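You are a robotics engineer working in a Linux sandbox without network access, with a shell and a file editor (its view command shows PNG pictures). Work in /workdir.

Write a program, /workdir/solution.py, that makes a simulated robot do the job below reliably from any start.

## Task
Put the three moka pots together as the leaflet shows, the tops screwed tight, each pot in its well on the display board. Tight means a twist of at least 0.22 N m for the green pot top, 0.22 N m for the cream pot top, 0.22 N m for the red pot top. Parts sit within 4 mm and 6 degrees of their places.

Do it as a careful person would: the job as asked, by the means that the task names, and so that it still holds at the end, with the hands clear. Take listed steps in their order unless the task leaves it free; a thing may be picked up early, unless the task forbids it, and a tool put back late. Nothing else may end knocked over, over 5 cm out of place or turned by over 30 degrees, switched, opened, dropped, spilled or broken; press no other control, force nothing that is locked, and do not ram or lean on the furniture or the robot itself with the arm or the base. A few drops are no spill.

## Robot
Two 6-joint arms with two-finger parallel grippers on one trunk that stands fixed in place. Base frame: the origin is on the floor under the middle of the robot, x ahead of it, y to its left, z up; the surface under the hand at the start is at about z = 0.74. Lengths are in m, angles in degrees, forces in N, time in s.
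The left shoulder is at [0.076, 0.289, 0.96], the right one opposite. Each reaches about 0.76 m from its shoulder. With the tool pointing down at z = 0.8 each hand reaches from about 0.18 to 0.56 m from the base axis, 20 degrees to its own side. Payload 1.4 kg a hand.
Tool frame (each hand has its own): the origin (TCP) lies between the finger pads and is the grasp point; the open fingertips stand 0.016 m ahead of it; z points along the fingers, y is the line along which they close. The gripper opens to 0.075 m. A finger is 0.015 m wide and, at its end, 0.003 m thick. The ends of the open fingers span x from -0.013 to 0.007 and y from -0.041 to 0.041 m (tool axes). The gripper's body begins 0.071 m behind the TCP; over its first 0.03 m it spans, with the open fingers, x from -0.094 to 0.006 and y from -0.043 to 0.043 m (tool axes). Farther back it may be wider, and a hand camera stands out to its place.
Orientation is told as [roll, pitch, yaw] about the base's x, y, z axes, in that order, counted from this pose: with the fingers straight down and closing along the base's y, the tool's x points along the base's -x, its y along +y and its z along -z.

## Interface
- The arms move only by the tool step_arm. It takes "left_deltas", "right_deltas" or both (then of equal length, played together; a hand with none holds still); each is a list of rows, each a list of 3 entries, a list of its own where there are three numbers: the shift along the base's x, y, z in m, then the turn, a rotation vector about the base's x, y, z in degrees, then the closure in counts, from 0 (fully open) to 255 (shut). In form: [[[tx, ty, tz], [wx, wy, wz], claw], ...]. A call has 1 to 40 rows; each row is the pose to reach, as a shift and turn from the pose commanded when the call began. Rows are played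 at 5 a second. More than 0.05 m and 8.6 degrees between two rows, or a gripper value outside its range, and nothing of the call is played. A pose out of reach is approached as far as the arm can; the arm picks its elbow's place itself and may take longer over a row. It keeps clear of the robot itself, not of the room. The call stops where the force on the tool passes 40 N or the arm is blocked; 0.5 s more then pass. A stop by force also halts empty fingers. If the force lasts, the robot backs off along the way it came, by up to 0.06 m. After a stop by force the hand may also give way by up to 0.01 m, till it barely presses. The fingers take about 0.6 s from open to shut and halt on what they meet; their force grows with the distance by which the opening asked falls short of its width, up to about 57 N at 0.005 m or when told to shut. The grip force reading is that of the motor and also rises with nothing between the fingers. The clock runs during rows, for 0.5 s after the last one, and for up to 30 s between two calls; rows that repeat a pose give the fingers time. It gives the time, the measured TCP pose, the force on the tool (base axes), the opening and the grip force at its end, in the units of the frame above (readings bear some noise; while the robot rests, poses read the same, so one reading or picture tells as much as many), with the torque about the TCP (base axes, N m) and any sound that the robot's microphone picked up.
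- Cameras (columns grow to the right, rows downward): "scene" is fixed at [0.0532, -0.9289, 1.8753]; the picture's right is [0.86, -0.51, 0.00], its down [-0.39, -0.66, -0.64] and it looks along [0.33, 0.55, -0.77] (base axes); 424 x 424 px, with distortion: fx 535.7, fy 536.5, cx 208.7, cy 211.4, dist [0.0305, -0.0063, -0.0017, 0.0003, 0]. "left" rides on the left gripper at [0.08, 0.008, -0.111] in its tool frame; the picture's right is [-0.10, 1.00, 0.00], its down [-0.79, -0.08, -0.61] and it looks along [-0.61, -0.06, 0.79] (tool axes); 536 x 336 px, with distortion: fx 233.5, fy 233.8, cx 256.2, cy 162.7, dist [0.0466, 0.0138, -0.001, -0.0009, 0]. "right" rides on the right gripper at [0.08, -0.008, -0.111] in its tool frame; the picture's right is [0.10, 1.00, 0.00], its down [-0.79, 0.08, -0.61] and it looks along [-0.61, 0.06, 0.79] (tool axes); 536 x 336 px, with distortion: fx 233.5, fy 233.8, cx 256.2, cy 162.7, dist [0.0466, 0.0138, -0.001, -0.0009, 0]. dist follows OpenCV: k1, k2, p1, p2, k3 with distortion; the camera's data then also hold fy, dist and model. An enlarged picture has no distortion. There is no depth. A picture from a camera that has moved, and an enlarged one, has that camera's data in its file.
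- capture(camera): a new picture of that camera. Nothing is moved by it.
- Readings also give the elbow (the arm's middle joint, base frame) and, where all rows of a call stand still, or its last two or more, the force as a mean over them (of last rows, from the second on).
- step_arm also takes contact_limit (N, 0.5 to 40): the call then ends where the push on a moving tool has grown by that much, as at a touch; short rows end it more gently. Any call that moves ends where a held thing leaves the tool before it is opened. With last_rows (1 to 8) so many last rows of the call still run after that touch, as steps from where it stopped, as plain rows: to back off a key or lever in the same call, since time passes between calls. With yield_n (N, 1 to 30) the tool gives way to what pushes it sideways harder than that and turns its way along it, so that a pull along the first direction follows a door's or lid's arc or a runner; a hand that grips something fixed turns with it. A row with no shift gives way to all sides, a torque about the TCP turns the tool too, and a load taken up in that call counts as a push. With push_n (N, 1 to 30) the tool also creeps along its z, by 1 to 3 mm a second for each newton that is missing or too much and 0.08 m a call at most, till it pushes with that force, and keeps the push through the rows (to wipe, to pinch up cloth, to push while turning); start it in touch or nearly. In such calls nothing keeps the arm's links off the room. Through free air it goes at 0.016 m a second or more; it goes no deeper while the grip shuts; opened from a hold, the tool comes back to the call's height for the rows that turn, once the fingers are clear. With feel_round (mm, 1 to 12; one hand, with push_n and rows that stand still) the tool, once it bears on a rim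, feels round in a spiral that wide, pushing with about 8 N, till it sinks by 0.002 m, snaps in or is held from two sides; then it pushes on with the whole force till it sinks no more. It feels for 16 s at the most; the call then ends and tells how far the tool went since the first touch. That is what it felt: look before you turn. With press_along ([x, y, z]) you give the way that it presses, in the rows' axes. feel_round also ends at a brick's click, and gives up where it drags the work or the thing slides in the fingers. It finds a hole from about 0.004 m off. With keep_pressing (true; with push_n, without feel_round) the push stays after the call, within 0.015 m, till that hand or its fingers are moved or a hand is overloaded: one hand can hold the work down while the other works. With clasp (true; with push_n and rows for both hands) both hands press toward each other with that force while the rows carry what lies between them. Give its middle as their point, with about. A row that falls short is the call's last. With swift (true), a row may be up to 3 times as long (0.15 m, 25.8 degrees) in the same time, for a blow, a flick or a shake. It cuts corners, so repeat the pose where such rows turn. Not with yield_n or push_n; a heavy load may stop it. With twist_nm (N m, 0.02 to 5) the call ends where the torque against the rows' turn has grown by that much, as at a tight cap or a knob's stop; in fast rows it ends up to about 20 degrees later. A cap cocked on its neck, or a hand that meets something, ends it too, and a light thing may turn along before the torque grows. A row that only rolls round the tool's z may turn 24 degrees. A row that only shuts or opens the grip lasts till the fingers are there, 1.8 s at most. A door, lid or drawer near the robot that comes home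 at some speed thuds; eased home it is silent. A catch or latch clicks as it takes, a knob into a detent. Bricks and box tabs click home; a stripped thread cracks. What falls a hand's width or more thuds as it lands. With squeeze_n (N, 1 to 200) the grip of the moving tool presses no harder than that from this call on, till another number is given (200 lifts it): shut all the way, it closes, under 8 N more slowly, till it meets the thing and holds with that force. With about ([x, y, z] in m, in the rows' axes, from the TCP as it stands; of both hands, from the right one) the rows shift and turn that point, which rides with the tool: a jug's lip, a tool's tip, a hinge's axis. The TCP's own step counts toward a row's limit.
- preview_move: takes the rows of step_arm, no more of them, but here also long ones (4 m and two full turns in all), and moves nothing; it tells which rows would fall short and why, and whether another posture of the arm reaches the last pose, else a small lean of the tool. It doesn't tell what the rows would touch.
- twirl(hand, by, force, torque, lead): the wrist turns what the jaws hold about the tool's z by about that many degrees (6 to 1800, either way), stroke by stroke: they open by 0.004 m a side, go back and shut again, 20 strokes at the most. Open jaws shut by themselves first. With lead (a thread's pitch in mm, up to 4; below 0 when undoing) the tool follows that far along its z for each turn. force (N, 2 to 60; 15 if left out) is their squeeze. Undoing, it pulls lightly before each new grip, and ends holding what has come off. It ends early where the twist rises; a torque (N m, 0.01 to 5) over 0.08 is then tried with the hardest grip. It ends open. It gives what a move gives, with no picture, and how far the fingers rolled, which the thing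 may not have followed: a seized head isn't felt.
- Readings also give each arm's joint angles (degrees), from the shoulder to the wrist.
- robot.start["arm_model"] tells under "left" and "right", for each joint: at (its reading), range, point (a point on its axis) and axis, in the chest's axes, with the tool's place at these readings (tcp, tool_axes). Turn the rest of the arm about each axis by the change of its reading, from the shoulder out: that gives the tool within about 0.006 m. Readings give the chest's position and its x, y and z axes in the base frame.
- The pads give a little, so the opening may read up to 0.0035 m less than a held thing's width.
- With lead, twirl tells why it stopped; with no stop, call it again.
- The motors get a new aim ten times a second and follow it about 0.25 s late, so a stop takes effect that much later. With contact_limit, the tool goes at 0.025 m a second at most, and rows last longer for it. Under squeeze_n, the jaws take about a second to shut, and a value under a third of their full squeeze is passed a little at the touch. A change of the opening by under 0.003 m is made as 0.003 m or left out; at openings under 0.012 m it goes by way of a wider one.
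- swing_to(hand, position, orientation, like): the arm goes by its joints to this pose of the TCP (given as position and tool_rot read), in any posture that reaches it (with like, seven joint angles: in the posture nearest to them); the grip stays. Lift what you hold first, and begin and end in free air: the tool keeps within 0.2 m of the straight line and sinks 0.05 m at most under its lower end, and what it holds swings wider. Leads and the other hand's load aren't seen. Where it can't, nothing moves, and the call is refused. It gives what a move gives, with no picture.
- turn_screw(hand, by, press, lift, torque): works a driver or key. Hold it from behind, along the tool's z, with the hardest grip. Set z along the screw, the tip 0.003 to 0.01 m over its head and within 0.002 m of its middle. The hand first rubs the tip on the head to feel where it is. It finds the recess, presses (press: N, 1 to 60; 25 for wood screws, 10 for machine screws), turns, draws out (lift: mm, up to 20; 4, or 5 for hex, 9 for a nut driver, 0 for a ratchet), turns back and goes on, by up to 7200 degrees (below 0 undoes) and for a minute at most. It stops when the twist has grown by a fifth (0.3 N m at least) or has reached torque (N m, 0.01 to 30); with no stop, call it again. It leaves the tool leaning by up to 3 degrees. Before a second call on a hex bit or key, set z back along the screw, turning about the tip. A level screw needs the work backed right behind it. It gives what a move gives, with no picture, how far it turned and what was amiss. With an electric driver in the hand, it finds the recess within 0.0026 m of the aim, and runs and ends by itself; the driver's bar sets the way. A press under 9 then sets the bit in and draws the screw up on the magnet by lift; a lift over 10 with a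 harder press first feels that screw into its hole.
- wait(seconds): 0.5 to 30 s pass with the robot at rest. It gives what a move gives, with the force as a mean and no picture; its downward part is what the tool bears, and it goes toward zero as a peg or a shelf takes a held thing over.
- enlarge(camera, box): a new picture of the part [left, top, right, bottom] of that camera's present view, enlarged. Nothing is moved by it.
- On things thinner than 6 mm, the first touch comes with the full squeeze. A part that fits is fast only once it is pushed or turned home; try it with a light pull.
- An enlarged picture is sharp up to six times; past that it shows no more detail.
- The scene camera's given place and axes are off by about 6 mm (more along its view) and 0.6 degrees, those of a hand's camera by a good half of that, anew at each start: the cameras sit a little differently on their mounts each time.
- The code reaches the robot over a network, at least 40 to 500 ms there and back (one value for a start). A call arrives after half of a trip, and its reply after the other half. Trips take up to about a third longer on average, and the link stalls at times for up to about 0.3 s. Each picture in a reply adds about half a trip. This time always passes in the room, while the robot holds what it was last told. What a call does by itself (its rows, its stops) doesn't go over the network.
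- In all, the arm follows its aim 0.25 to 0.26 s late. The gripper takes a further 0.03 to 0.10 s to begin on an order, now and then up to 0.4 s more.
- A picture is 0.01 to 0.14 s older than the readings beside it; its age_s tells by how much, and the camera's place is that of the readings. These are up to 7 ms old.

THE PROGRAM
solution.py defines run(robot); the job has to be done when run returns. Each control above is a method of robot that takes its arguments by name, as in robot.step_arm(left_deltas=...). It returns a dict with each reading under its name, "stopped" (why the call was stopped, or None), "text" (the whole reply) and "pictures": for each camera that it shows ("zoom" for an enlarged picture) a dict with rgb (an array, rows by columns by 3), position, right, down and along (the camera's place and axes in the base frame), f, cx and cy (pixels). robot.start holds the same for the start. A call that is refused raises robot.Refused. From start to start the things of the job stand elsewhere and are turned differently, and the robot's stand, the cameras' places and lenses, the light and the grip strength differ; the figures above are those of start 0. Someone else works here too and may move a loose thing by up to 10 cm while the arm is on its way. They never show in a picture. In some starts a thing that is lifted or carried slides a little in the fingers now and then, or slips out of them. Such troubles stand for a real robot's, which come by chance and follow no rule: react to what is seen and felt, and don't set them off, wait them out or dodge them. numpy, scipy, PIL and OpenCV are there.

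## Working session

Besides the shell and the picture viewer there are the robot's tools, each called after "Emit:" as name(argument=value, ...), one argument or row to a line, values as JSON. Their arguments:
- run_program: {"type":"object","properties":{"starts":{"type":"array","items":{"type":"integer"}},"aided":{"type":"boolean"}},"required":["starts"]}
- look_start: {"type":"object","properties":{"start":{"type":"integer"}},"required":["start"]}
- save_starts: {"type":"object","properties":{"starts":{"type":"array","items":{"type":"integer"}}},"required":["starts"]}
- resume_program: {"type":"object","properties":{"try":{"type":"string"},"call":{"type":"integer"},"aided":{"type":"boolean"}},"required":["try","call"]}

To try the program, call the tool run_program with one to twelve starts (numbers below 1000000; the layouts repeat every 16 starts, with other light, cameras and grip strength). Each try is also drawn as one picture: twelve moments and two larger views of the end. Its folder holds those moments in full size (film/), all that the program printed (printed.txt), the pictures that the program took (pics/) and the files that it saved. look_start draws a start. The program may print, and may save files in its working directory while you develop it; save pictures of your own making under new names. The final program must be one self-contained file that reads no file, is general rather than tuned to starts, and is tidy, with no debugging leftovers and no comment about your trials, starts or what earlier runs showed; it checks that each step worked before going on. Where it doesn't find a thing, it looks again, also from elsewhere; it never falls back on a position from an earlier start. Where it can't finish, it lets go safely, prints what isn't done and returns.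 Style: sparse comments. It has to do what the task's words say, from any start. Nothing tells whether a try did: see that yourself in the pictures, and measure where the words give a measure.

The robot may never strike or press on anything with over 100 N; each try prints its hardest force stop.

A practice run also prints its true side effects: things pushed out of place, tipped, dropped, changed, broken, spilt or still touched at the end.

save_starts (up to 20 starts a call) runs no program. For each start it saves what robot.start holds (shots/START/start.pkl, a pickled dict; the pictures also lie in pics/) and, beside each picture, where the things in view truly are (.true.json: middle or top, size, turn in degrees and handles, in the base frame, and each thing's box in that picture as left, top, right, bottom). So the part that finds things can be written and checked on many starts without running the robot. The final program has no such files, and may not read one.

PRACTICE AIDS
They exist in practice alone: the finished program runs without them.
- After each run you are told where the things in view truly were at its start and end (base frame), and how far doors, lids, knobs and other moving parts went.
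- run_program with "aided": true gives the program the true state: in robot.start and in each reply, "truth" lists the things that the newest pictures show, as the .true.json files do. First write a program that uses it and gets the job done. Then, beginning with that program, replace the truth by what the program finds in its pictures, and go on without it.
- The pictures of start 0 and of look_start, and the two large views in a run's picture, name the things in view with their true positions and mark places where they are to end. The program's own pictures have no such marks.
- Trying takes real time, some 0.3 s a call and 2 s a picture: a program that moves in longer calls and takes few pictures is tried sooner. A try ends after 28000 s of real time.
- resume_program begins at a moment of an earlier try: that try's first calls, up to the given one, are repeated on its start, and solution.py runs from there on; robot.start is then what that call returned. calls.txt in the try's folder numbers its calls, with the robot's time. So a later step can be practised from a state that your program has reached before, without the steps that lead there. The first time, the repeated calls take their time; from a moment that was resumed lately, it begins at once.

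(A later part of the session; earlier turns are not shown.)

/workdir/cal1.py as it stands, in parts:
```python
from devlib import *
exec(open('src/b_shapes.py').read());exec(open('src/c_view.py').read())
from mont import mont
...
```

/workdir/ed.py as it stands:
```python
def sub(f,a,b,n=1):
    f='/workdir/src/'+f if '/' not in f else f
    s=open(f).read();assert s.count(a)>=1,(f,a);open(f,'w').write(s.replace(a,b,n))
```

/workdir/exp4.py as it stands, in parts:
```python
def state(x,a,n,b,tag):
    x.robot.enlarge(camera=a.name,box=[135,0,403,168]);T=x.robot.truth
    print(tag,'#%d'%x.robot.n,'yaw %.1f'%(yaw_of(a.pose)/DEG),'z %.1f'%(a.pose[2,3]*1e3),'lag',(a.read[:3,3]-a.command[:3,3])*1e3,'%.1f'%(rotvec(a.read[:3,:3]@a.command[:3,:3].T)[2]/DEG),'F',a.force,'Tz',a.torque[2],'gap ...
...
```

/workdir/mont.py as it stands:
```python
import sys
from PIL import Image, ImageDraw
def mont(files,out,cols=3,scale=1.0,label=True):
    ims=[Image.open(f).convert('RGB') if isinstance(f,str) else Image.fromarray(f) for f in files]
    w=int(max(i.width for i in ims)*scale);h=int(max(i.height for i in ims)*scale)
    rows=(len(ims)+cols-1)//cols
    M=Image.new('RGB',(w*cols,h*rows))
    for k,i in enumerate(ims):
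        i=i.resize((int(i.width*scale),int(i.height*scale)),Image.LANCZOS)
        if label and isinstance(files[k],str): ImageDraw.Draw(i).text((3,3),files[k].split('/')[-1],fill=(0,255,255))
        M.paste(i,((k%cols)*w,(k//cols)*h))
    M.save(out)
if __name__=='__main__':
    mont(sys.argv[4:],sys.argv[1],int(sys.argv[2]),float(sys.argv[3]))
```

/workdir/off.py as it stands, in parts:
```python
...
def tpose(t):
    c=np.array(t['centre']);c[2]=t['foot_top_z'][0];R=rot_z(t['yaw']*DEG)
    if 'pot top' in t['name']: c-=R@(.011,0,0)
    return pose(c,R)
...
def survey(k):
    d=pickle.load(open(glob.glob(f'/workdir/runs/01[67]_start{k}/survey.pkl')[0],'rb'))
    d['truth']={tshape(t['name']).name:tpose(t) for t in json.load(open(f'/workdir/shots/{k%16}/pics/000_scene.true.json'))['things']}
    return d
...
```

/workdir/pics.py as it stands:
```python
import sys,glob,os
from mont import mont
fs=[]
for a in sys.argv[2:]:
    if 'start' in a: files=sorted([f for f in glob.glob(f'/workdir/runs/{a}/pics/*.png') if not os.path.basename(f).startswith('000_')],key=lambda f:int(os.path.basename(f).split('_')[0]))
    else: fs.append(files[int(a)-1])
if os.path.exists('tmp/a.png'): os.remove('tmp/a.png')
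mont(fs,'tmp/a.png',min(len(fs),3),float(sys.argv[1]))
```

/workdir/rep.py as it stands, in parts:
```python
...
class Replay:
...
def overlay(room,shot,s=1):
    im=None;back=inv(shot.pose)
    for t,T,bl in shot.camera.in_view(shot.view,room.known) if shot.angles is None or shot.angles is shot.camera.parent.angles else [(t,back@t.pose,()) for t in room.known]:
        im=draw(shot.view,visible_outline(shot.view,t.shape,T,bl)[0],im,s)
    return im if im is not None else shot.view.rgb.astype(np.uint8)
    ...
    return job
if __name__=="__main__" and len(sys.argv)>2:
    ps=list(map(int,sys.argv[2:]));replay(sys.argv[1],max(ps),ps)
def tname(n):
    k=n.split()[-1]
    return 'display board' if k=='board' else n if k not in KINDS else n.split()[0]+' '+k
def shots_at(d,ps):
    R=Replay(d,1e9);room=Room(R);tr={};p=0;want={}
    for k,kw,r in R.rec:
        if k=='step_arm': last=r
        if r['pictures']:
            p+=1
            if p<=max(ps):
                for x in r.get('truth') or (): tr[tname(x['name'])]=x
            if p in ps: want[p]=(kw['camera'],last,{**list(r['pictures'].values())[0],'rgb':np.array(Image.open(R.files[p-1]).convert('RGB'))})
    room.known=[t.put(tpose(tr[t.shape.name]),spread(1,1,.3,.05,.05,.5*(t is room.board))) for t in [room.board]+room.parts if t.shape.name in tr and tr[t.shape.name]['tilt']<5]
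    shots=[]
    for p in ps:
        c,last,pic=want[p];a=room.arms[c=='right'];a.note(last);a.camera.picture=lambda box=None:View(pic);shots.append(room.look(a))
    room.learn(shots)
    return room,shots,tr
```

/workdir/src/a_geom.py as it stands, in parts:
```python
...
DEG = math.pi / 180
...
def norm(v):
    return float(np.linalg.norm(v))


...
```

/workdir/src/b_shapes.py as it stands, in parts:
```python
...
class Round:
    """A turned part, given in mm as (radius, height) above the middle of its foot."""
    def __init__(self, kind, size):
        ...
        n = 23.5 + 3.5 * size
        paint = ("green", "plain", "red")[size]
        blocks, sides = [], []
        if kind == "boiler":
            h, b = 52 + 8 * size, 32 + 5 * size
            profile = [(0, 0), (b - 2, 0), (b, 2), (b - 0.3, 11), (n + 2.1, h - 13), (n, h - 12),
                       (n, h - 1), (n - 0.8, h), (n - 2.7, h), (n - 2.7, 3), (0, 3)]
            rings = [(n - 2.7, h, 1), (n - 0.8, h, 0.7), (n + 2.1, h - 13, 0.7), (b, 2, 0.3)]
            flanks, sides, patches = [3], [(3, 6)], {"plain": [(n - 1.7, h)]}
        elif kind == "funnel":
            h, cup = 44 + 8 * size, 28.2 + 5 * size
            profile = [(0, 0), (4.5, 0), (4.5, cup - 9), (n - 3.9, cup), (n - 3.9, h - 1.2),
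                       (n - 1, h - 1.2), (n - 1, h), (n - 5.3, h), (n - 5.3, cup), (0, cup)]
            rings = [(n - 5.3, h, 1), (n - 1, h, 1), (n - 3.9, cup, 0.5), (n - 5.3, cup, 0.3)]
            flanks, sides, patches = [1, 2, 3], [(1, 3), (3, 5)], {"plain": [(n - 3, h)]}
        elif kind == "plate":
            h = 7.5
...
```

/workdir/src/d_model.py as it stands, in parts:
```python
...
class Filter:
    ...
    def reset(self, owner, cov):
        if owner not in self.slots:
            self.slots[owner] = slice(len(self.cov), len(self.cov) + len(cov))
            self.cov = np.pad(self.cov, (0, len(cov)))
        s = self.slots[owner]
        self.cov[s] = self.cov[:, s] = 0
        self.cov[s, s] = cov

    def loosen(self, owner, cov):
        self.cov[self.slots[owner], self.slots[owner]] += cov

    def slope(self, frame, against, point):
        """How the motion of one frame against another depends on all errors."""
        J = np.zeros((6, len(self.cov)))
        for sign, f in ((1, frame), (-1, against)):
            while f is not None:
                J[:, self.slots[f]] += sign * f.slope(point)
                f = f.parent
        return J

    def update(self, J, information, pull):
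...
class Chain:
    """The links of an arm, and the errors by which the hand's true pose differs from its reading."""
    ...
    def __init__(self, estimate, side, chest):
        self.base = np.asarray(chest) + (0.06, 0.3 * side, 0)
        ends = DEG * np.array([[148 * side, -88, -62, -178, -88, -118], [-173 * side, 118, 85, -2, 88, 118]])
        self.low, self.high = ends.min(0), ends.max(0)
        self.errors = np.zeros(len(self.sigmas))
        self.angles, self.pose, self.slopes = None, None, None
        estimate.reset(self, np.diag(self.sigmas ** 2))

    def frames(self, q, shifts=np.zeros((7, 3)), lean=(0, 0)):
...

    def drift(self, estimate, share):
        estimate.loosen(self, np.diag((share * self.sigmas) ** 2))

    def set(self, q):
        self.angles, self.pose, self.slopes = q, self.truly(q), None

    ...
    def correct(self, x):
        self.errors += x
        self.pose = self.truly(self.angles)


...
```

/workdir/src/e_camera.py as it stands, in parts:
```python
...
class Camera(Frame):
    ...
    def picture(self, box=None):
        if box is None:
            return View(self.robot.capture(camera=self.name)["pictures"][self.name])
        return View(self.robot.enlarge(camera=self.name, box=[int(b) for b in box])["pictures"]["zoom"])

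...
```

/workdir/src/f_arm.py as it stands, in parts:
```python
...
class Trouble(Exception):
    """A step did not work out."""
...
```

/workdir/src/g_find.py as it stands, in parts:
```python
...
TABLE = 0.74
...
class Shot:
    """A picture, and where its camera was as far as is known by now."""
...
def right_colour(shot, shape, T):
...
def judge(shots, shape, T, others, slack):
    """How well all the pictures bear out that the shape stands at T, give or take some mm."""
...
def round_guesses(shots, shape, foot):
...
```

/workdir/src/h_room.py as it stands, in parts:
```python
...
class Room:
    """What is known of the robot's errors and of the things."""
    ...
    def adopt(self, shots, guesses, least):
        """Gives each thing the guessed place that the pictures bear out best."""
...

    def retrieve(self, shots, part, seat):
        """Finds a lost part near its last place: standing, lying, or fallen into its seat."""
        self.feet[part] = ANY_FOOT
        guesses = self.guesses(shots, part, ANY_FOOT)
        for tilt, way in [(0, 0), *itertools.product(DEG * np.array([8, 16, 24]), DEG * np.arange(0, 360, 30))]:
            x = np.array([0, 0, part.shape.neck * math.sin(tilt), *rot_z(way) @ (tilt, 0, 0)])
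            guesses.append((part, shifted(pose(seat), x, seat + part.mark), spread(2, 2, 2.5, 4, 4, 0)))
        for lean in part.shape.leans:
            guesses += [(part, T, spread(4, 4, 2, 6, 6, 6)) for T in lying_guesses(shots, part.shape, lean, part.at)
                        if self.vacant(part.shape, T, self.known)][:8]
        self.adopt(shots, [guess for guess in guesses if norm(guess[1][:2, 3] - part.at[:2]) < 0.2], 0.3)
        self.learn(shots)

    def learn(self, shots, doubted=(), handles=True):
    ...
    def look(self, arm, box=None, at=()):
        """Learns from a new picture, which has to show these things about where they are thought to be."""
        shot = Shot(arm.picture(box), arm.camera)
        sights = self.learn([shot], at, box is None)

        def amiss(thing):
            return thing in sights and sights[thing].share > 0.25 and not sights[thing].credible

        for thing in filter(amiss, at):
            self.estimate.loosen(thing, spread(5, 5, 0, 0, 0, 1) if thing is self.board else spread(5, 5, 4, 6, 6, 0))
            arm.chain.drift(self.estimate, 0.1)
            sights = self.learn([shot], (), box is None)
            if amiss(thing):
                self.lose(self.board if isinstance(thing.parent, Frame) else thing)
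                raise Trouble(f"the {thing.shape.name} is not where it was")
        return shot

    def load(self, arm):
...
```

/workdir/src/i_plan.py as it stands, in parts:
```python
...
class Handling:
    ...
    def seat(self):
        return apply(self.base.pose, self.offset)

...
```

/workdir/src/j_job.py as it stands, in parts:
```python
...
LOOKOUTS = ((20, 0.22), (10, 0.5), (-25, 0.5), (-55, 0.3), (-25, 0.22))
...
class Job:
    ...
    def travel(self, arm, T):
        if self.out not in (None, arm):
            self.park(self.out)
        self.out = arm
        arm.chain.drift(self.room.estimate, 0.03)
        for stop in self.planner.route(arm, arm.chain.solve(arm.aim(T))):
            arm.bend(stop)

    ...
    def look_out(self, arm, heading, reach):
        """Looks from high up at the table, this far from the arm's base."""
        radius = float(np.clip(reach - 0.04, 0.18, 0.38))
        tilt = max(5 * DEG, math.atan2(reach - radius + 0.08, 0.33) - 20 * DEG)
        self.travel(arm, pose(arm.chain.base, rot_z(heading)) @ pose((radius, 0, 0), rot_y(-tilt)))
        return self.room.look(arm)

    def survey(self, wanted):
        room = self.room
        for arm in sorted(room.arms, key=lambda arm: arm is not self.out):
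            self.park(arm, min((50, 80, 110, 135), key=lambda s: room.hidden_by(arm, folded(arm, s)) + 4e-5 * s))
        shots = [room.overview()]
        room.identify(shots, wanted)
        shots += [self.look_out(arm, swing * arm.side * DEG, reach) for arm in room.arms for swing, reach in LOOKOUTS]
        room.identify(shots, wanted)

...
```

```bash
cd /workdir && cat off.py | head -40 && python pics.py 1.2 023_start48 25 26 27 28 29 30
```

```text
import glob,pickle,time,sys,json
for f in sorted(glob.glob('/workdir/src/*.py')): exec(compile(open(f).read(),f,'exec'))
from mont import mont
np.set_printoptions(precision=2,suppress=True,linewidth=190)
def tsize(n): return 0 if ('small' in n or 'green' in n) else 1 if ('medium' in n or 'cream' in n) else 2
def tshape(n): return Board() if 'board' in n else Round(n.split()[-1],tsize(n))
def tpose(t):
    c=np.array(t['centre']);c[2]=t['foot_top_z'][0];R=rot_z(t['yaw']*DEG)
    if 'pot top' in t['name']: c-=R@(.011,0,0)
    return pose(c,R)
def rd(r,h): return pose(r[h+'_position'],Rotation.from_euler('xyz',r[h+'_tool_rot'],degrees=True).as_matrix())
def draw(view,pts,im=None,s=1,col=(0,255,255)):
    if im is None: im=cv2.resize(view.rgb.astype(np.uint8),None,fx=s,fy=s,interpolation=cv2.INTER_CUBIC)
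    for u in np.round((view.project(pts)+.5)*s-.5).astype(int):
        if 0<=u[0]<im.shape[1] and 0<=u[1]<im.shape[0]: im[u[1],u[0]]=col
    return im
def unpack(p):
    v=View(p);v.clear=p['clear'].astype(np.float32);return v
def survey(k):
    d=pickle.load(open(glob.glob(f'/workdir/runs/01[67]_start{k}/survey.pkl')[0],'rb'))
    d['truth']={tshape(t['name']).name:tpose(t) for t in json.load(open(f'/workdir/shots/{k%16}/pics/000_scene.true.json'))['things']}
    return d
class Fake:
    def __init__(s,start): s.start=start
def setup(k,calib=False):
    d=survey(k);E=Filter();arms={h:Arm(Fake(d['start']),E,h) for h in ('left','right')};v=unpack(d['mosaic'])
    sc=Camera(E,None,'scene').put(v.given,spread(6,6,6,.5,.5,.5))
    for a,q in zip(arms.values(),d['q']): v.cover([apply(inv(v.given),c) for c in a.solids(q)])
    shots=[Shot(v,sc)]
    for h,gap,p in d['hand']:
        a=arms[h];a.camera.picture=lambda box=None:View(p);shots.append(Shot(a.picture(),a.camera))
    T={s.name:Frame(E,s) for s in [Board()]+[Round(kd,i) for kd in KINDS for i in range(3)]}
    if calib:
        for n,t in T.items(): t.put(d['truth'][n],spread(1,1,.3,.05,.05,.5 if t.shape.kind=='board' else 0))
        d['sights']=[s.observe(list(T.values())) for s in shots]
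    return d,E,arms,shots,T
cv2.setNumThreads(1)
```

View /workdir/tmp/a.png

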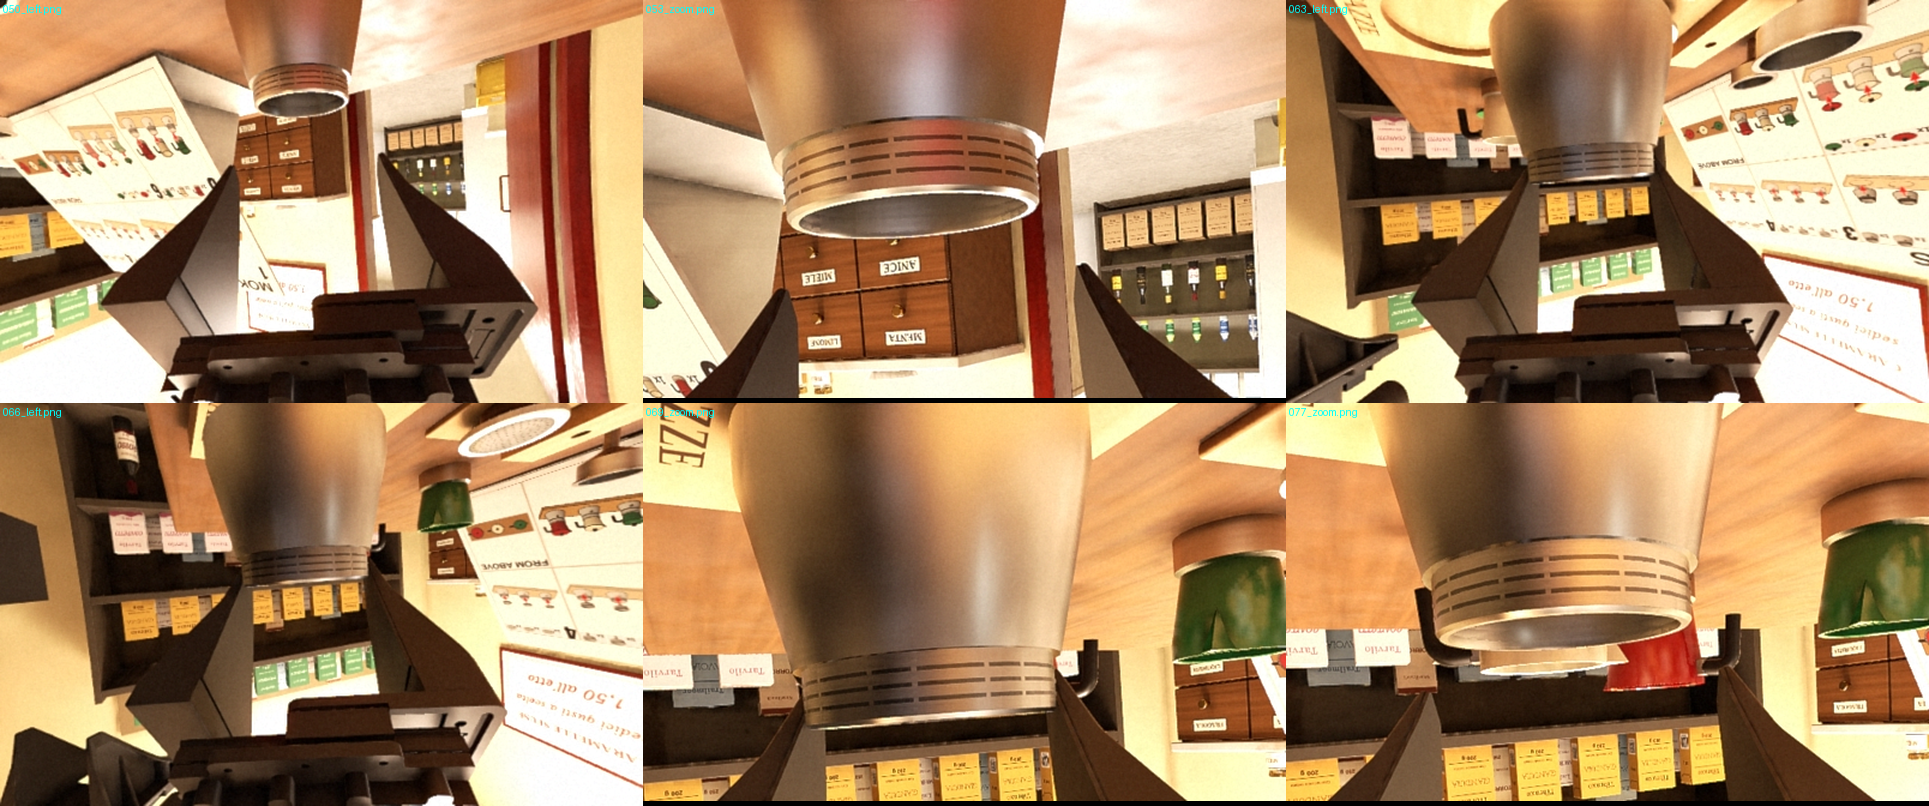

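```bash
cd /workdir && cat > tmp/e.py <<'E'
from ed import sub
sub('b_shapes.py','flanks, sides, patches = [3], [(3, 6)]','flanks, sides, patches = [2, 3, 5], [(3, 6)]')
sub('h_room.py','sights = self.learn([shot], at, box is None)','sights = self.learn([shot], [thing for thing in at if not thing.held], box is None)')
sub('h_room.py','sights = self.learn([shot], (), box is None)','sights = self.learn([shot], [thing], box is None)')
E
PYTHONPATH=. python tmp/e.py && time python rep.py 023_start48 25 26 27 28 29 30
```

```text
25 {'small funnel': '0.09 1.00 0'}Traceback (most recent call last):
  File "/workdir/rep.py", line 43, in <module>
    ps=list(map(int,sys.argv[2:]));replay(sys.argv[1],max(ps),ps)
                                   ~~~~~~^^^^^^^^^^^^^^^^^^^^^^^^
  File "/workdir/rep.py", line 34, in replay
    try: job.work()
         ~~~~~~~~^^
  File "/workdir/src/j_job.py", line 278, in work
    self.attempt(Handling(room, pot[kind]), 3)
    ~~~~~~~~~~~~^^^^^^^^^^^^^^^^^^^^^^^^^^^^^^
  File "/workdir/src/j_job.py", line 265, in attempt
    self.mount(how)
    ~~~~~~~~~~^^^^^
  File "/workdir/src/j_job.py", line 229, in mount
    self.find(thing, how)
    ~~~~~~~~~^^^^^^^^^^^^
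  File "/workdir/src/j_job.py", line 68, in find
    room.retrieve([self.look_out(arm, heading + side / reach, reach + farther)
                   ~~~~~~~~~~~~~^^^^^^^^^^^^^^^^^^^^^^^^^^^^^^^^^^^^^^^^^^^^^^
  File "/workdir/src/j_job.py", line 50, in look_out
    return self.room.look(arm)
           ~~~~~~~~~~~~~~^^^^^
  File "/workdir/src/h_room.py", line 102, in look
    shot = Shot(arm.picture(box), arm.camera)
                ~~~~~~~~~~~^^^^^
  File "/workdir/src/f_arm.py", line 45, in picture
    view = self.camera.picture(box)
  File "/workdir/src/e_camera.py", line 19, in picture
    return View(self.robot.capture(camera=self.name)["pictures"][self.name])
                ~~~~~~~~~~~~~~~~~~~~~~~~~~~~~~~~~~~~~~~~~~~~~~~~^^^^^^^^^^^
KeyError: 'left'

real	1m6.903s
user	1m12.169s
sys	0m0.972s
```

View /workdir/tmp/a.png

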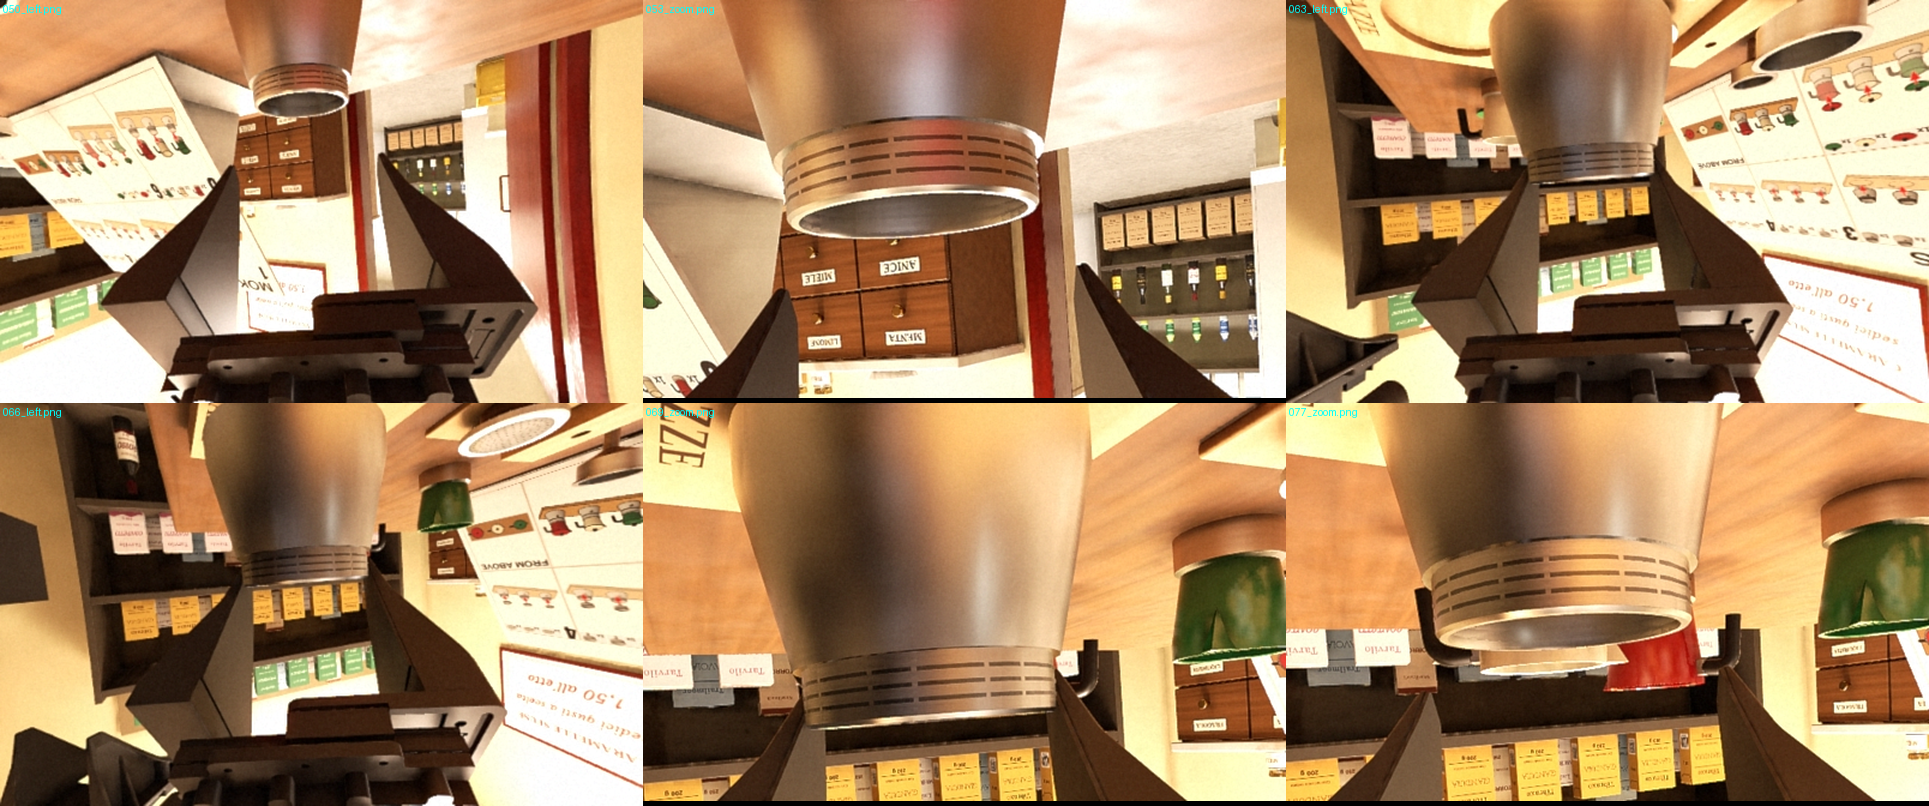

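```bash
cd /workdir && cat > t13.py <<'E'
# survey scores in a replay: python t13.py RUN..
from rep import *
import off
G=Room.adopt.__globals__
def go(d):
    R=Replay(d,1e9);job=Job(R);room=job.room;tr={}
    for x in R.start['truth'] if not isinstance(R.start['truth'],dict) else R.start['truth']['things']: tr[tname(x['name'])]=x
    for k,kw,r in R.rec[:37]:
        for x in r.get('truth') or (): tr[tname(x['name'])]=x
    rec=[];J=G['judge']
    def j(shots,shape,T,others,slack):
        s=J(shots,shape,T,others,slack)
        if len(shots)>1: rec.append((shape.name,T,s))
        return s
    G['judge']=j
    job.survey(room.things);G['judge']=J
    out=[]
    for t in [room.board]+room.parts:
        n=t.shape.name
        if n not in tr: out.append((0,n+' no truth'));continue
        P=tpose(tr[n]);good=[s for m,T,s in rec if m==n and norm(T[:3,3]-P[:3,3])<.03];bad=[s for m,T,s in rec if m==n and norm(T[:3,3]-P[:3,3])>=.03]
        g,b=max(good,default=0),max(bad,default=0)
        out.append((g,'%s %.2f/%.2f%s'%(n,g,b,'' if t in room.known and norm(t.at-P[:3,3])<.03 else ' MISSED')))
    print(d,' | '.join(s for g,s in sorted(out) if g<.5 or 'MISS' in s or (g,s)==min(out)),flush=True)
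    return job
if __name__=='__main__':
    for d in sys.argv[1:]: go(d)
E
sed -i 's/^if __name__=="__main__" and len(sys.argv)>2:/if __name__=="__main__" and len(sys.argv)>2:/' rep.py; time python t13.py 023_start48
```

```text
023_start48 cream lid 0.00/0.25 MISSED | green lid 0.00/0.12 MISSED | red lid 0.00/0.12 MISSED | small boiler 0.00/0.25 MISSED | large boiler 0.30/0.24 MISSED | medium boiler 0.37/0.27 | large funnel 0.40/0.33 | medium funnel 0.41/0.30 | display board 0.41/0.19 | cream top 0.42/0.17 | small funnel 0.45/0.28 | red top 0.45/0.12 | small plate 0.46/0.37
real	0m57.159s
user	1m2.441s
sys	0m0.827s
```

```bash
cd /workdir && head -13 runs/023_start48/log.txt | cut -c1-220; ls runs/023_start48; grep -h "identify 11" runs/02[123]*/log.txt | cut -c1-150
```

```text
#16 p14 t6 identify 1 missing ['large funnel', 'red lid'] WRONG ['small boiler', 'medium boiler', 'cream lid', 'large boiler'] median err [  2.8  14.9   0. ]
#18 p15 t22   credible 4 doubt []
#20 p16 t26   credible 3 doubt []
#22 p17 t29   credible 9 doubt ['cream lid 0.13']
#24 p18 t32   credible 6 doubt []
#26 p19 t34   credible 6 doubt ['green lid 0.21']
#29 p20 t41   credible 8 doubt []
#31 p21 t45   credible 8 doubt []
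#33 p22 t48   credible 10 doubt []
#35 p23 t51   credible 4 doubt []
#37 p24 t53   credible 6 doubt []
#37 p24 t53 identify 11 missing [] [] median err [  5.   11.3   0.2]
#37 p24 t53 PICK large boiler left tilt 55 yaw -27 cost 61
calls.txt
film
film.png
log.txt
pics
printed.txt
rec.pkl
solution.py
#35 p22 t57 identify 11 missing [] [] median err [ 11.1  11.9   0. ]
#37 p24 t55 identify 11 missing [] [] median err [-6.4 11.8 -0. ]
#38 p25 t50 identify 11 missing [] [] median err [ 1.3 -7.   0. ]
#36 p23 t57 identify 11 missing [] [] median err [ 1.2  5.   0. ]
#33 p20 t59 identify 11 missing [] [] median err [ 1.4 -5.9  0. ]
#37 p24 t58 identify 11 missing [] [] median err [-6.6 -0.6  0.1]
#35 p22 t52 identify 11 missing [] [] median err [ 7.3  7.6  0.1]
#38 p25 t52 identify 11 missing [] [] median err [-4.6 -0.3  0. ]
#39 p26 t54 identify 11 missing [] [] median err [-2.  -4.7  0. ]
#38 p25 t60 identify 11 missing [] [] median err [ 4.2  1.2  0. ]
#37 p24 t53 identify 11 missing [] [] median err [  5.   11.3   0.2]
#39 p26 t56 identify 11 missing [] [] median err [-5.6 -1.7  0.1]
#43 p30 t57 identify 11 missing [] [] median err [ 6.4 -2.4  0. ]
#37 p24 t48 identify 11 missing [] [] median err [ 2.5  3.9  0.1]
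#35 p22 t53 identify 11 missing [] [] median err [ -1.9 -14.7   0.1]
#38 p25 t64 identify 11 missing [] [] median err [-9.3  1.2  0. ]
#37 p24 t49 identify 11 missing [] [] median err [-9.8  7.3 -0. ]
#36 p23 t51 identify 11 missing [] [] median err [-4.6  7.4  0.1]
```

```bash
cd /workdir && cat > tmp/d.py <<'E'
import sys;sys.path.insert(0,'/workdir')
from t13 import *
d=sys.argv[1]
R=Replay(d,1e9);tr={}
for k,kw,r in R.rec[:37]:
    for x in r.get('truth') or (): tr[tname(x['name'])]=x
I=Room.identify;L=Room.learn
def show(room): 
    for t in room.known:
        if t.shape.name in tr: print('   ',t.shape.name,(t.at-tpose(tr[t.shape.name])[:3,3])*1e3)
def ident(room,shots,w):
    print('before');show(room);I(room,shots,w);print('after');show(room);G['SH']=shots
Room.identify=ident
def learn(room,shots,*a):
    r=L(room,shots,*a)
    if len(shots)==1: print({t.shape.name:'%.2f'%s.quality for t,s in r.items() if s.credible})
    return r
Room.learn=learn
job=go(d)
E
python tmp/d.py 023_start48 2>&1 | cut -c1-250
```

```text
before
{'display board': '0.42', 'red top': '0.53', 'cream top': '0.56', 'green lid': '0.51', 'green top': '0.64', 'large boiler': '0.54', 'large plate': '0.53', 'medium boiler': '0.59', 'small boiler': '0.57', 'small funnel': '0.72', 'small plate': '0.65',
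after
    display board [-0.25 14.43 -0.1 ]
    medium funnel [-0.35 22.51  9.09]
    medium plate [-162.2  384.6    0. ]
    small plate [ 2.86 22.07  0.01]
    green top [ 4.6  10.85  0.03]
    green lid [0.99 4.34 0.01]
    small funnel [3.38 9.06 9.72]
    medium boiler [-3.16 34.8   0.  ]
    small boiler [ 5.75 30.91 -0.  ]
    cream top [ 0.5   7.82 -0.01]
    red top [ 4.94  5.18 -0.04]
    large plate [ 2.81 15.25  0.01]
    large boiler [ 9.61 35.05  0.  ]
    cream lid [387.85 -29.45   0.  ]
{'small boiler': '0.31', 'medium funnel': '0.32'}
{'medium funnel': '0.39'}
{'small boiler': '0.28'}
{}
{}
{'display board': '0.81', 'cream top': '0.58', 'red top': '0.64', 'large plate': '0.78', 'green top': '0.67', 'large boiler': '0.51', 'small plate': '0.60'}
{'cream top': '0.51', 'red top': '0.71', 'large plate': '0.87', 'green lid': '0.88', 'green top': '0.68', 'small plate': '0.80', 'small funnel': '0.58'}
{'display board': '1.05', 'large plate': '0.68', 'medium boiler': '0.50', 'large boiler': '0.50', 'green top': '0.73', 'small boiler': '0.56', 'small plate': '0.82', 'medium funnel': '0.60', 'small funnel': '0.63'}
{'display board': '0.57', 'medium boiler': '0.51', 'small plate': '0.78', 'medium funnel': '0.41'}
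{'display board': '0.69', 'cream top': '0.72', 'medium boiler': '0.51', 'green top': '0.67', 'small plate': '0.65'}
before
    display board [ 3.99 11.09 -0.12]
    medium funnel [ 2.96 11.29  9.66]
    medium plate [-169.96  377.81   -0.  ]
    small plate [ 6.45 16.04  0.29]
    green top [ 8.58 10.01 -0.1 ]
    green lid [ 5.37  4.4  -0.01]
    small funnel [10.6  13.63  2.51]
    medium boiler [ 1.55 24.22  0.06]
    small boiler [ 8.72 23.77 -0.24]
    cream top [4.71 7.21 0.05]
    red top [ 9.31  5.96 -0.23]
    large plate [ 6.89 12.7   0.15]
    large boiler [11.49 25.95  0.12]
    cream lid [385.36 -31.52   0.  ]
after
    display board [ 3.79 11.12  0.09]
    medium plate [ 6.21 13.82  0.4 ]
    green top [ 8.34 10.44 -0.02]
    large plate [ 6.73 12.94  0.25]
    small plate [ 6.08 14.95  0.36]
    red top [ 9.71  7.16 -0.33]
    small funnel [ 9.84 13.23  2.45]
    cream top [ 5.04  8.62 -0.08]
    medium funnel [2.17 9.25 8.65]
    large funnel [ 6.93 13.54  2.92]
    medium boiler [ 1.39 19.24  0.11]
023_start48 cream lid 0.00/0.25 MISSED | green lid 0.00/0.12 MISSED | red lid 0.00/0.12 MISSED | small boiler 0.00/0.25 MISSED | large boiler 0.30/0.24 MISSED | medium boiler 0.37/0.27 | large funnel 0.40/0.33 | medium funnel 0.41/0.30 | display boar
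```

```bash
cd /workdir && python rep.py 023_start48 15 16 17 18 19 20 2>&1 | cut -c1-300
```

```text
15 {'medium boiler': '0.27 0.93 0', 'medium plate': '0.15 0.93 0', 'large boiler': '0.21 0.54 0', 'small boiler': '0.31 0.95 1', 'medium funnel': '0.32 1.00 1', 'cream lid': '0.00 0.00 0'}
16 {'large boiler': '0.05 0.71 0', 'small boiler': '0.14 0.97 0', 'medium funnel': '0.39 1.00 1', 'cream lid': '0.09 1.00 0'}
17 {'display board': '0.14 0.92 0', 'large boiler': '0.13 1.00 0', 'small boiler': '0.28 1.00 1', 'medium funnel': '0.13 0.72 0', 'cream lid': '0.10 1.00 0', 'large plate': '0.18 0.94 0', 'small plate': '0.06 1.00 0', 'cream top': '0.09 1.00 0', 'red top': '0.08 0.95 0', 'green top': '0.00 0.00 0', 
18 {'display board': '0.09 0.92 0', 'small boiler': '0.09 1.00 0', 'large plate': '0.00 0.00 0', 'cream top': '-0.01 0.64 0', 'small plate': '0.01 1.00 0', 'red top': '0.00 0.00 0', 'green top': '-0.03 0.15 0', 'green lid': '0.00 0.00 0', 'small funnel': '0.00 0.00 0'}
19 {'display board': '0.18 0.74 0', 'medium boiler': '0.11 0.97 0', 'medium plate': '0.19 0.70 0', 'large boiler': '0.00 0.00 0', 'small boiler': '0.13 0.98 0', 'medium funnel': '0.00 0.00 0', 'cream lid': '0.18 0.72 0', 'large plate': '0.00 0.00 0', 'cream top': '0.00 0.00 0', 'small plate': '0.05 
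20 {'display board': '0.81 0.75 1', 'cream top': '0.58 1.00 1', 'red top': '0.64 0.31 1', 'green lid': '0.00 0.00 0', 'large plate': '0.78 0.55 1', 'green top': '0.67 0.65 1', 'large boiler': '0.51 0.37 1', 'small plate': '0.60 1.00 1', 'small funnel': '0.00 0.00 0'}
```

View /workdir/tmp/a.png

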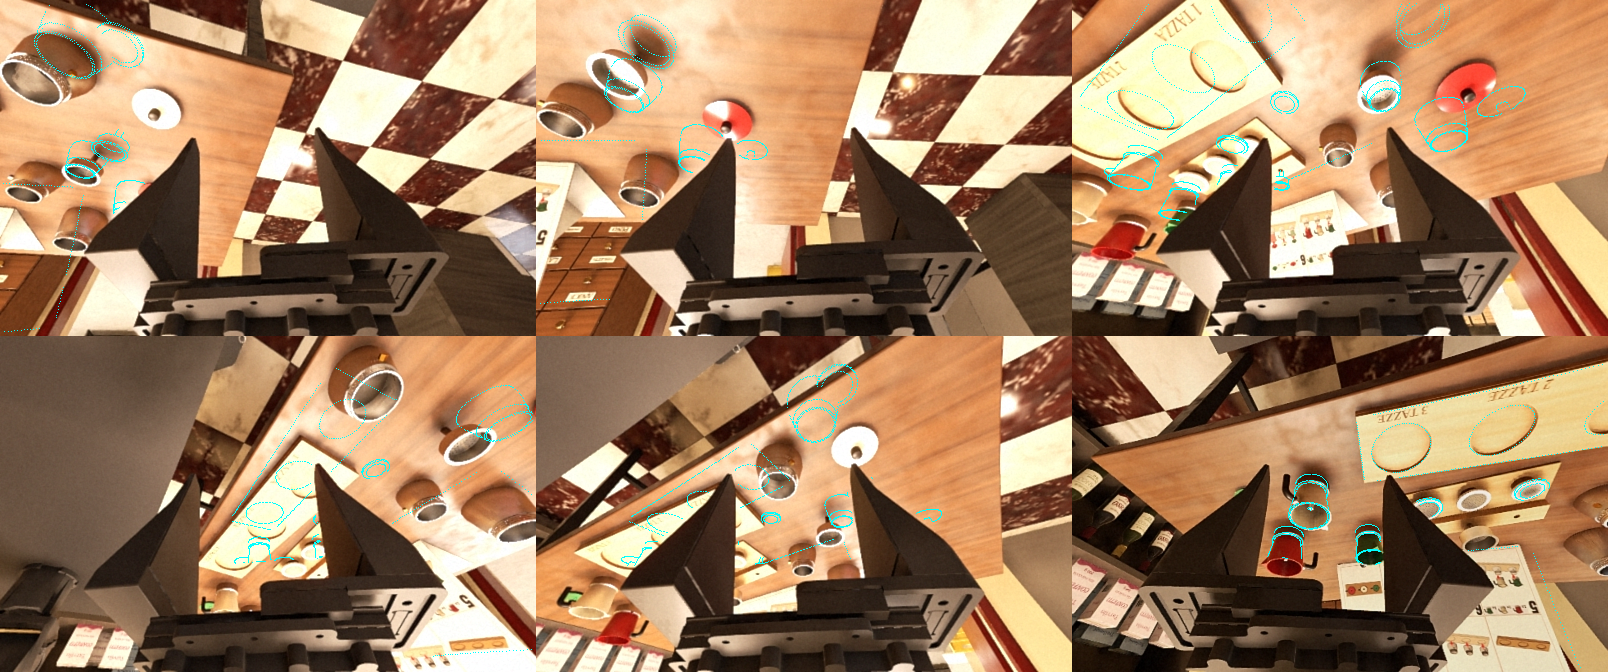

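```bash
cd /workdir && cat > tmp/e.py <<'E'
from ed import sub
sub('d_model.py','''    def slope(self, frame, against, point):
''','''    def state(self):
        return self.cov.copy(), {owner: dict(vars(owner)) for owner in self.slots}

    def restore(self, cov, owners):
        self.cov = cov.copy()
        for owner, values in owners.items():
            vars(owner).update(values)

    def slope(self, frame, against, point):
''')
sub('d_model.py','''        self.errors = np.zeros(len(self.sigmas))
        self.angles, self.pose, self.slopes = None, None, None
        estimate.reset(self, np.diag(self.sigmas ** 2))
''','''        self.estimate, self.angles = estimate, np.zeros(6)
        self.forget()

    def forget(self):
        self.errors = np.zeros(len(self.sigmas))
        self.estimate.reset(self, np.diag(self.sigmas ** 2))
        self.set(self.angles)
''')
sub('d_model.py','''    def drift(self, estimate, share):
        estimate.loosen(''','''    def drift(self, share):
        self.estimate.loosen(''')
sub('d_model.py','self.errors += x','self.errors = self.errors + x')
sub('h_room.py','arm.chain.drift(self.estimate, 0.1)','arm.chain.drift(0.1)')
sub('j_job.py','arm.chain.drift(self.room.estimate, 0.03)','arm.chain.drift(0.03)')
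sub('h_room.py','''    def retrieve(self, shots, part, seat):
        """Finds a lost part near its last place: standing, lying, or fallen into its seat."""
''','''    def calibrate(self, arm, shots):
        """Learns an arm's errors anew, beginning with the picture that lets all of them fit best."""
        arm.chain.forget()
        start, outcomes = self.estimate.state(), []
        for k in range(len(shots)):
            self.estimate.restore(*start)
            sights = [sight for shot in shots[k:] + shots[:k] for sight in self.learn([shot], handles=False).values()]
            outcomes.append((sum(s.quality * s.share for s in sights if s.credible), self.estimate.state()))
        self.estimate.restore(*max(outcomes, key=lambda outcome: outcome[0])[1])

    def retrieve(self, shots, part, seat):
        """Finds a lost part near its last place: standing, lying, or fallen into its seat."""
        self.learn(shots)
''')
sub('j_job.py','''        return self.room.look(arm)
''','''        return Shot(arm.picture(), arm.camera)
''')
sub('j_job.py','''        shots += [self.look_out(arm, swing * arm.side * DEG, reach) for arm in room.arms for swing, reach in LOOKOUTS]
''','''        for arm in room.arms:
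            some = [self.look_out(arm, swing * arm.side * DEG, reach) for swing, reach in LOOKOUTS]
            room.calibrate(arm, some)
            shots += some
''')
sub('h_room.py','''                raise Trouble(f"the {thing.shape.name} is not where it was")
        return shot
''','''                raise Trouble(f"the {thing.shape.name} is not where it was")
''')
sub('/workdir/rep.py',"shots.append(room.look(a))","shots.append(Shot(a.picture(),a.camera));room.learn(shots[-1:])")
sub('/workdir/t13.py',"R.rec[:37]","R.rec[:33]")
sub('/workdir/t13.py',"    job.survey(room.things);G['judge']=J","    t0=time.time();job.survey(room.things);G['judge']=J;E=np.array([t.at-tpose(tr[t.shape.name])[:3,3] for t in room.known if t.shape.name in tr])*1e3;print(d,'%.0fs spread'%(time.time()-t0),np.abs(E-np.median(E,0)).max(0))")
E
PYTHONPATH=. python tmp/e.py; export OMP_NUM_THREADS=1 OPENBLAS_NUM_THREADS=1; L=$(ls runs/02[123]*/rec.pkl | cut -d/ -f2); time (echo $L | tr ' ' '\n' | xargs -P2 -n1 timeout 280 python t13.py > tmp/t13.txt 2>&1 &) ; sleep 560; cut -c1-260 tmp/t13.txt
```

```text
021_start33 81s spread [7.79 3.82 0.26]
021_start33 medium boiler 0.56/0.41
021_start36 87s spread [0.88 1.68 0.33]
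021_start36 medium funnel 0.54/0.49
021_start39 72s spread [3.54 2.   0.41]
021_start39 medium boiler 0.52/0.37
022_start40 66s spread [1.92 1.07 0.46]
022_start40 small boiler 0.46/0.40
022_start42 76s spread [2.22 1.73 0.34]
022_start42 medium boiler 0.49/0.39
022_start41 78s spread [5.8  2.45 0.59]
022_start41 small boiler 0.55/0.42
022_start44 78s spread [1.89 1.11 0.35]
022_start44 small boiler 0.51/0.41
022_start43 89s spread [4.26 2.15 0.71]
022_start43 small funnel 0.52/0.44
022_start45 75s spread [2.88 1.97 0.56]
022_start45 small boiler 0.51/0.40
023_start46 74s spread [1.23 1.93 0.8 ]
023_start46 small boiler 0.52/0.41
023_start48 84s spread [5.85 6.36 1.87]
023_start48 cream lid 0.00/0.22 MISSED | green lid 0.46/0.29 | red top 0.47/0.11
023_start49 75s spread [1.49 1.29 0.32]
023_start49 medium boiler 0.56/0.40
real	0m0.001s
user	0m0.000s
sys	0m0.001s
```

```bash
cd /workdir && sleep 200; tail -12 tmp/t13.txt | cut -c1-200; cat > tmp/d.py <<'E'
import sys;sys.path.insert(0,'/workdir')
from t13 import *
d=sys.argv[1]
R=Replay(d,1e9);tr={}
for k,kw,r in R.rec[:37]:
    for x in r.get('truth') or (): tr[tname(x['name'])]=x
I=Room.identify
def ident(room,shots,w):
    I(room,shots,w);G['SH']=shots
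Room.identify=ident
job=go(d);room=job.room;shots=G['SH']
for t in room.known:
    if t.shape.name in tr: print('   ',t.shape.name,(t.at-tpose(tr[t.shape.name])[:3,3])*1e3)
print(tr['cream lid']['centre'],[T[:2,3] for T in round_guesses(shots,Round('lid',1),TABLE)])
for a in room.arms: print(a.chain.errors/np.maximum(Chain.sigmas,1e-9))
mont([overlay(room,s) for s in shots[1:7]],'tmp/a.png',3,1)
E
python tmp/d.py 023_start48 2>&1 | cut -c1-450
```

```text
023_start50 94s spread [1.28 1.48 0.38]
023_start50 green top 0.47/0.17
023_start52 101s spread [2.11 1.68 0.49]
023_start52 medium funnel 0.51/0.48
023_start53 89s spread [4.   2.51 0.4 ]
023_start53 small boiler 0.54/0.41
023_start54 91s spread [4.14 2.54 0.27]
023_start54 large boiler 0.54/0.28
023_start57 82s spread [2.86 1.1  0.85]
023_start57 small boiler 0.49/0.40
023_start56 93s spread [1.19 2.1  0.33]
023_start56 green lid 0.46/0.12
023_start48 84s spread [5.85 6.36 1.87]
023_start48 cream lid 0.00/0.22 MISSED | green lid 0.46/0.29 | red top 0.47/0.11
    display board [1.79 7.74 0.27]
    small plate [ 3.28 10.02  0.33]
    medium plate [3.52 9.84 0.24]
    medium funnel [ 0.86 11.51  2.11]
    large plate [4.61 9.15 0.29]
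    green top [ 6.92  7.67 -0.11]
    small funnel [ 7.75 10.07  1.87]
    large funnel [4.76 9.77 2.06]
    small boiler [ 2.65 11.64  0.12]
    medium boiler [-1.56  9.12  0.61]
    large boiler [ 4.98 14.41 -0.07]
    cream top [ 4.29  6.29 -0.24]
    red lid [ 2.21 13.5   0.09]
    red top [ 8.17  6.85 -0.16]
    green lid [ 4.89  3.42 -0.04]
[0.36, 0.243, 0.754] [array([0.36, 0.26]), array([ 0.41, -0.56]), array([0.56, 0.05]), array([ 0.37, -0.01]), array([ 0.49, -0.07]), array([ 0.5 , -0.15]), array([ 0.5 , -0.24]), array([ 0.14, -0.43]), array([0.56, 0.25]), array([ 0.37, -0.14]), array([0.13, 0.47]), array([0.13, 0.45]), array([ 0.23, -0.75]), array([ 0.55, -0.54]), array([0.32, 0.14]), array([0.8 , 0.17]), array([ 0.6, -0.3]), array([ 0.58, -0.2 ]), array([0.69, 0.1 ]), array([0.
[-1.36  1.1  -0.02  0.03 -0.06 -0.01  0.07 -0.06  1.04 -0.25 -0.06  0.07 -0.11 -0.06 -0.01 -0.11 -0.05 -0.   -0.05 -0.13 -0.    0.39 -0.07 -0.65  0.49  0.14  0.14  0.76  0.12  0.37  0.11
  0.    0.14  0.   -0.35 -0.04 -0.37  0.02  0.    0.9  -0.36]
[-0.87  0.82 -0.53 -0.2  -0.15 -0.12 -0.05 -0.15  1.23 -0.3  -0.15 -0.18 -0.4  -0.15 -0.06 -0.4  -0.13 -0.05 -0.54 -0.21 -0.05  0.34 -0.29  0.01 -0.89 -0.21 -0.23  2.79  0.45  0.3   0.01
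 -0.08 -0.07  0.   -0.96 -0.18 -0.83 -0.35  0.    0.11 -1.07]
```

View /workdir/tmp/a.png

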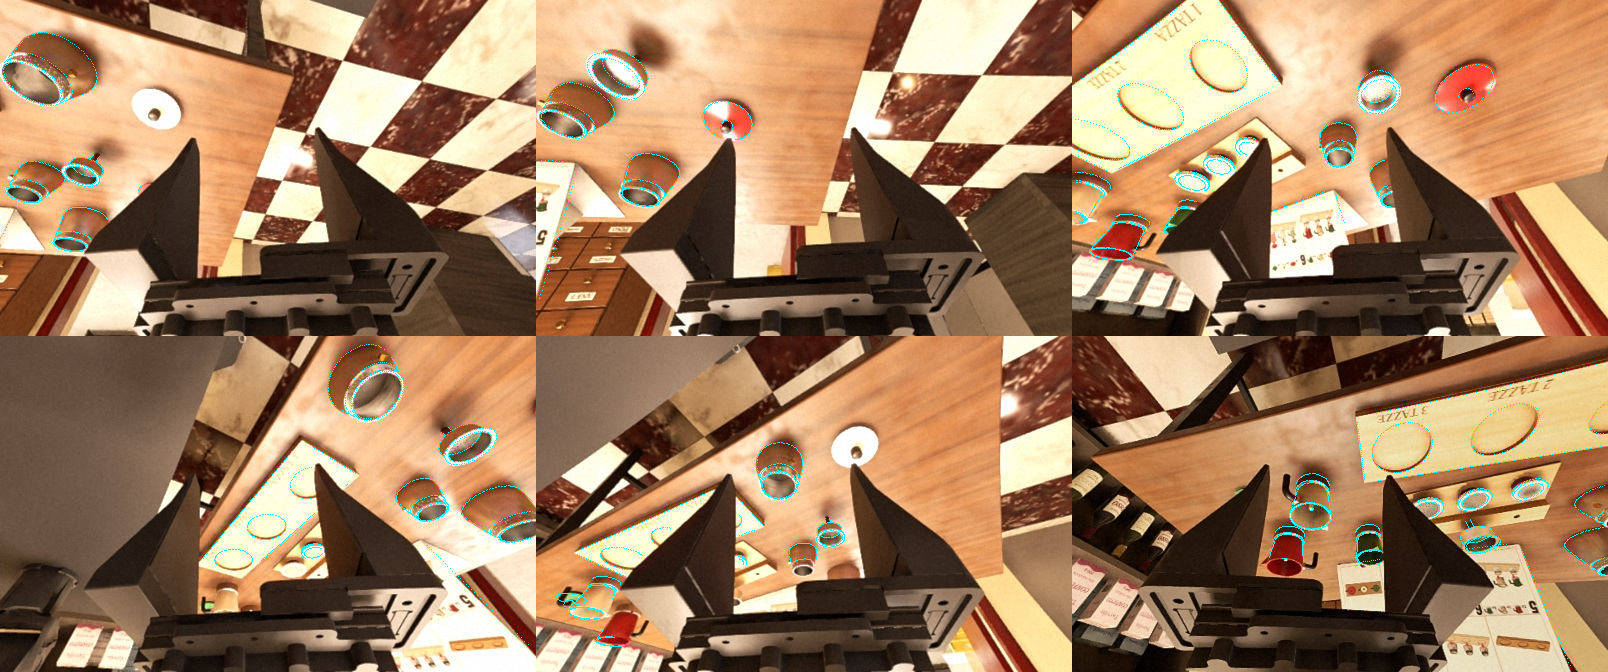

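```bash
cd /workdir && cat > tmp/d.py <<'E'
import sys;sys.path.insert(0,'/workdir')
from t13 import *
d=sys.argv[1]
A=Room.adopt
def adopt(room,shots,guesses,least):
    for t,T,c in guesses:
        if t.shape.kind=='lid' and t.shape.size==1: print(len(shots),t.shape.name,T[:3,3]*1e3,'%.2f'%judge(shots,t.shape,T,room.known,2),['%.2f %d'%(judge([s],t.shape,T,room.known,2),right_colour(s,t.shape,T)) for s in shots])
    A(room,shots,guesses,least)
Room.adopt=adopt
job=go(d)
E
python tmp/d.py 023_start48 2>&1 | cut -c1-450
```

```text
1 cream lid [ 500.8 -217.6  740. ] 0.17 ['0.17 0']
1 cream lid [367.6  15.2 740. ] 0.12 ['0.12 0']
1 cream lid [ 404.8 -564.4  740. ] 0.17 ['0.17 0']
1 cream lid [748.  213.2 740. ] 0.41 ['0.41 1']
11 cream lid [558.4  54.8 740. ] 0.22 ['0.10 0', '0.09 0', '0.10 0', '0.11 0', '0.09 0', '0.12 0', '0.21 1', '0.00 1', '0.32 1', '0.00 1', '0.28 1']
11 cream lid [ 406.  -564.4  740. ] 0.17 ['0.17 0', '0.00 1', '0.00 1', '0.00 1', '0.00 1', '0.01 1', '0.00 1', '0.14 0', '0.00 1', '0.00 1', '0.00 1']
11 cream lid [373.6  -6.4 740. ] 0.21 ['0.13 0', '0.00 1', '0.00 1', '0.07 0', '0.09 1', '0.00 1', '0.00 1', '0.00 1', '0.13 0', '0.23 1', '0.00 1']
11 cream lid [488.8 -65.2 740. ] 0.12 ['0.11 0', '0.00 1', '0.00 1', '0.07 0', '0.00 1', '0.04 0', '0.05 0', '0.08 0', '0.13 0', '0.08 0', '0.07 0']
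023_start48 78s spread [5.85 6.36 1.87]
023_start48 cream lid 0.00/0.22 MISSED | green lid 0.46/0.29 | red top 0.47/0.11
```

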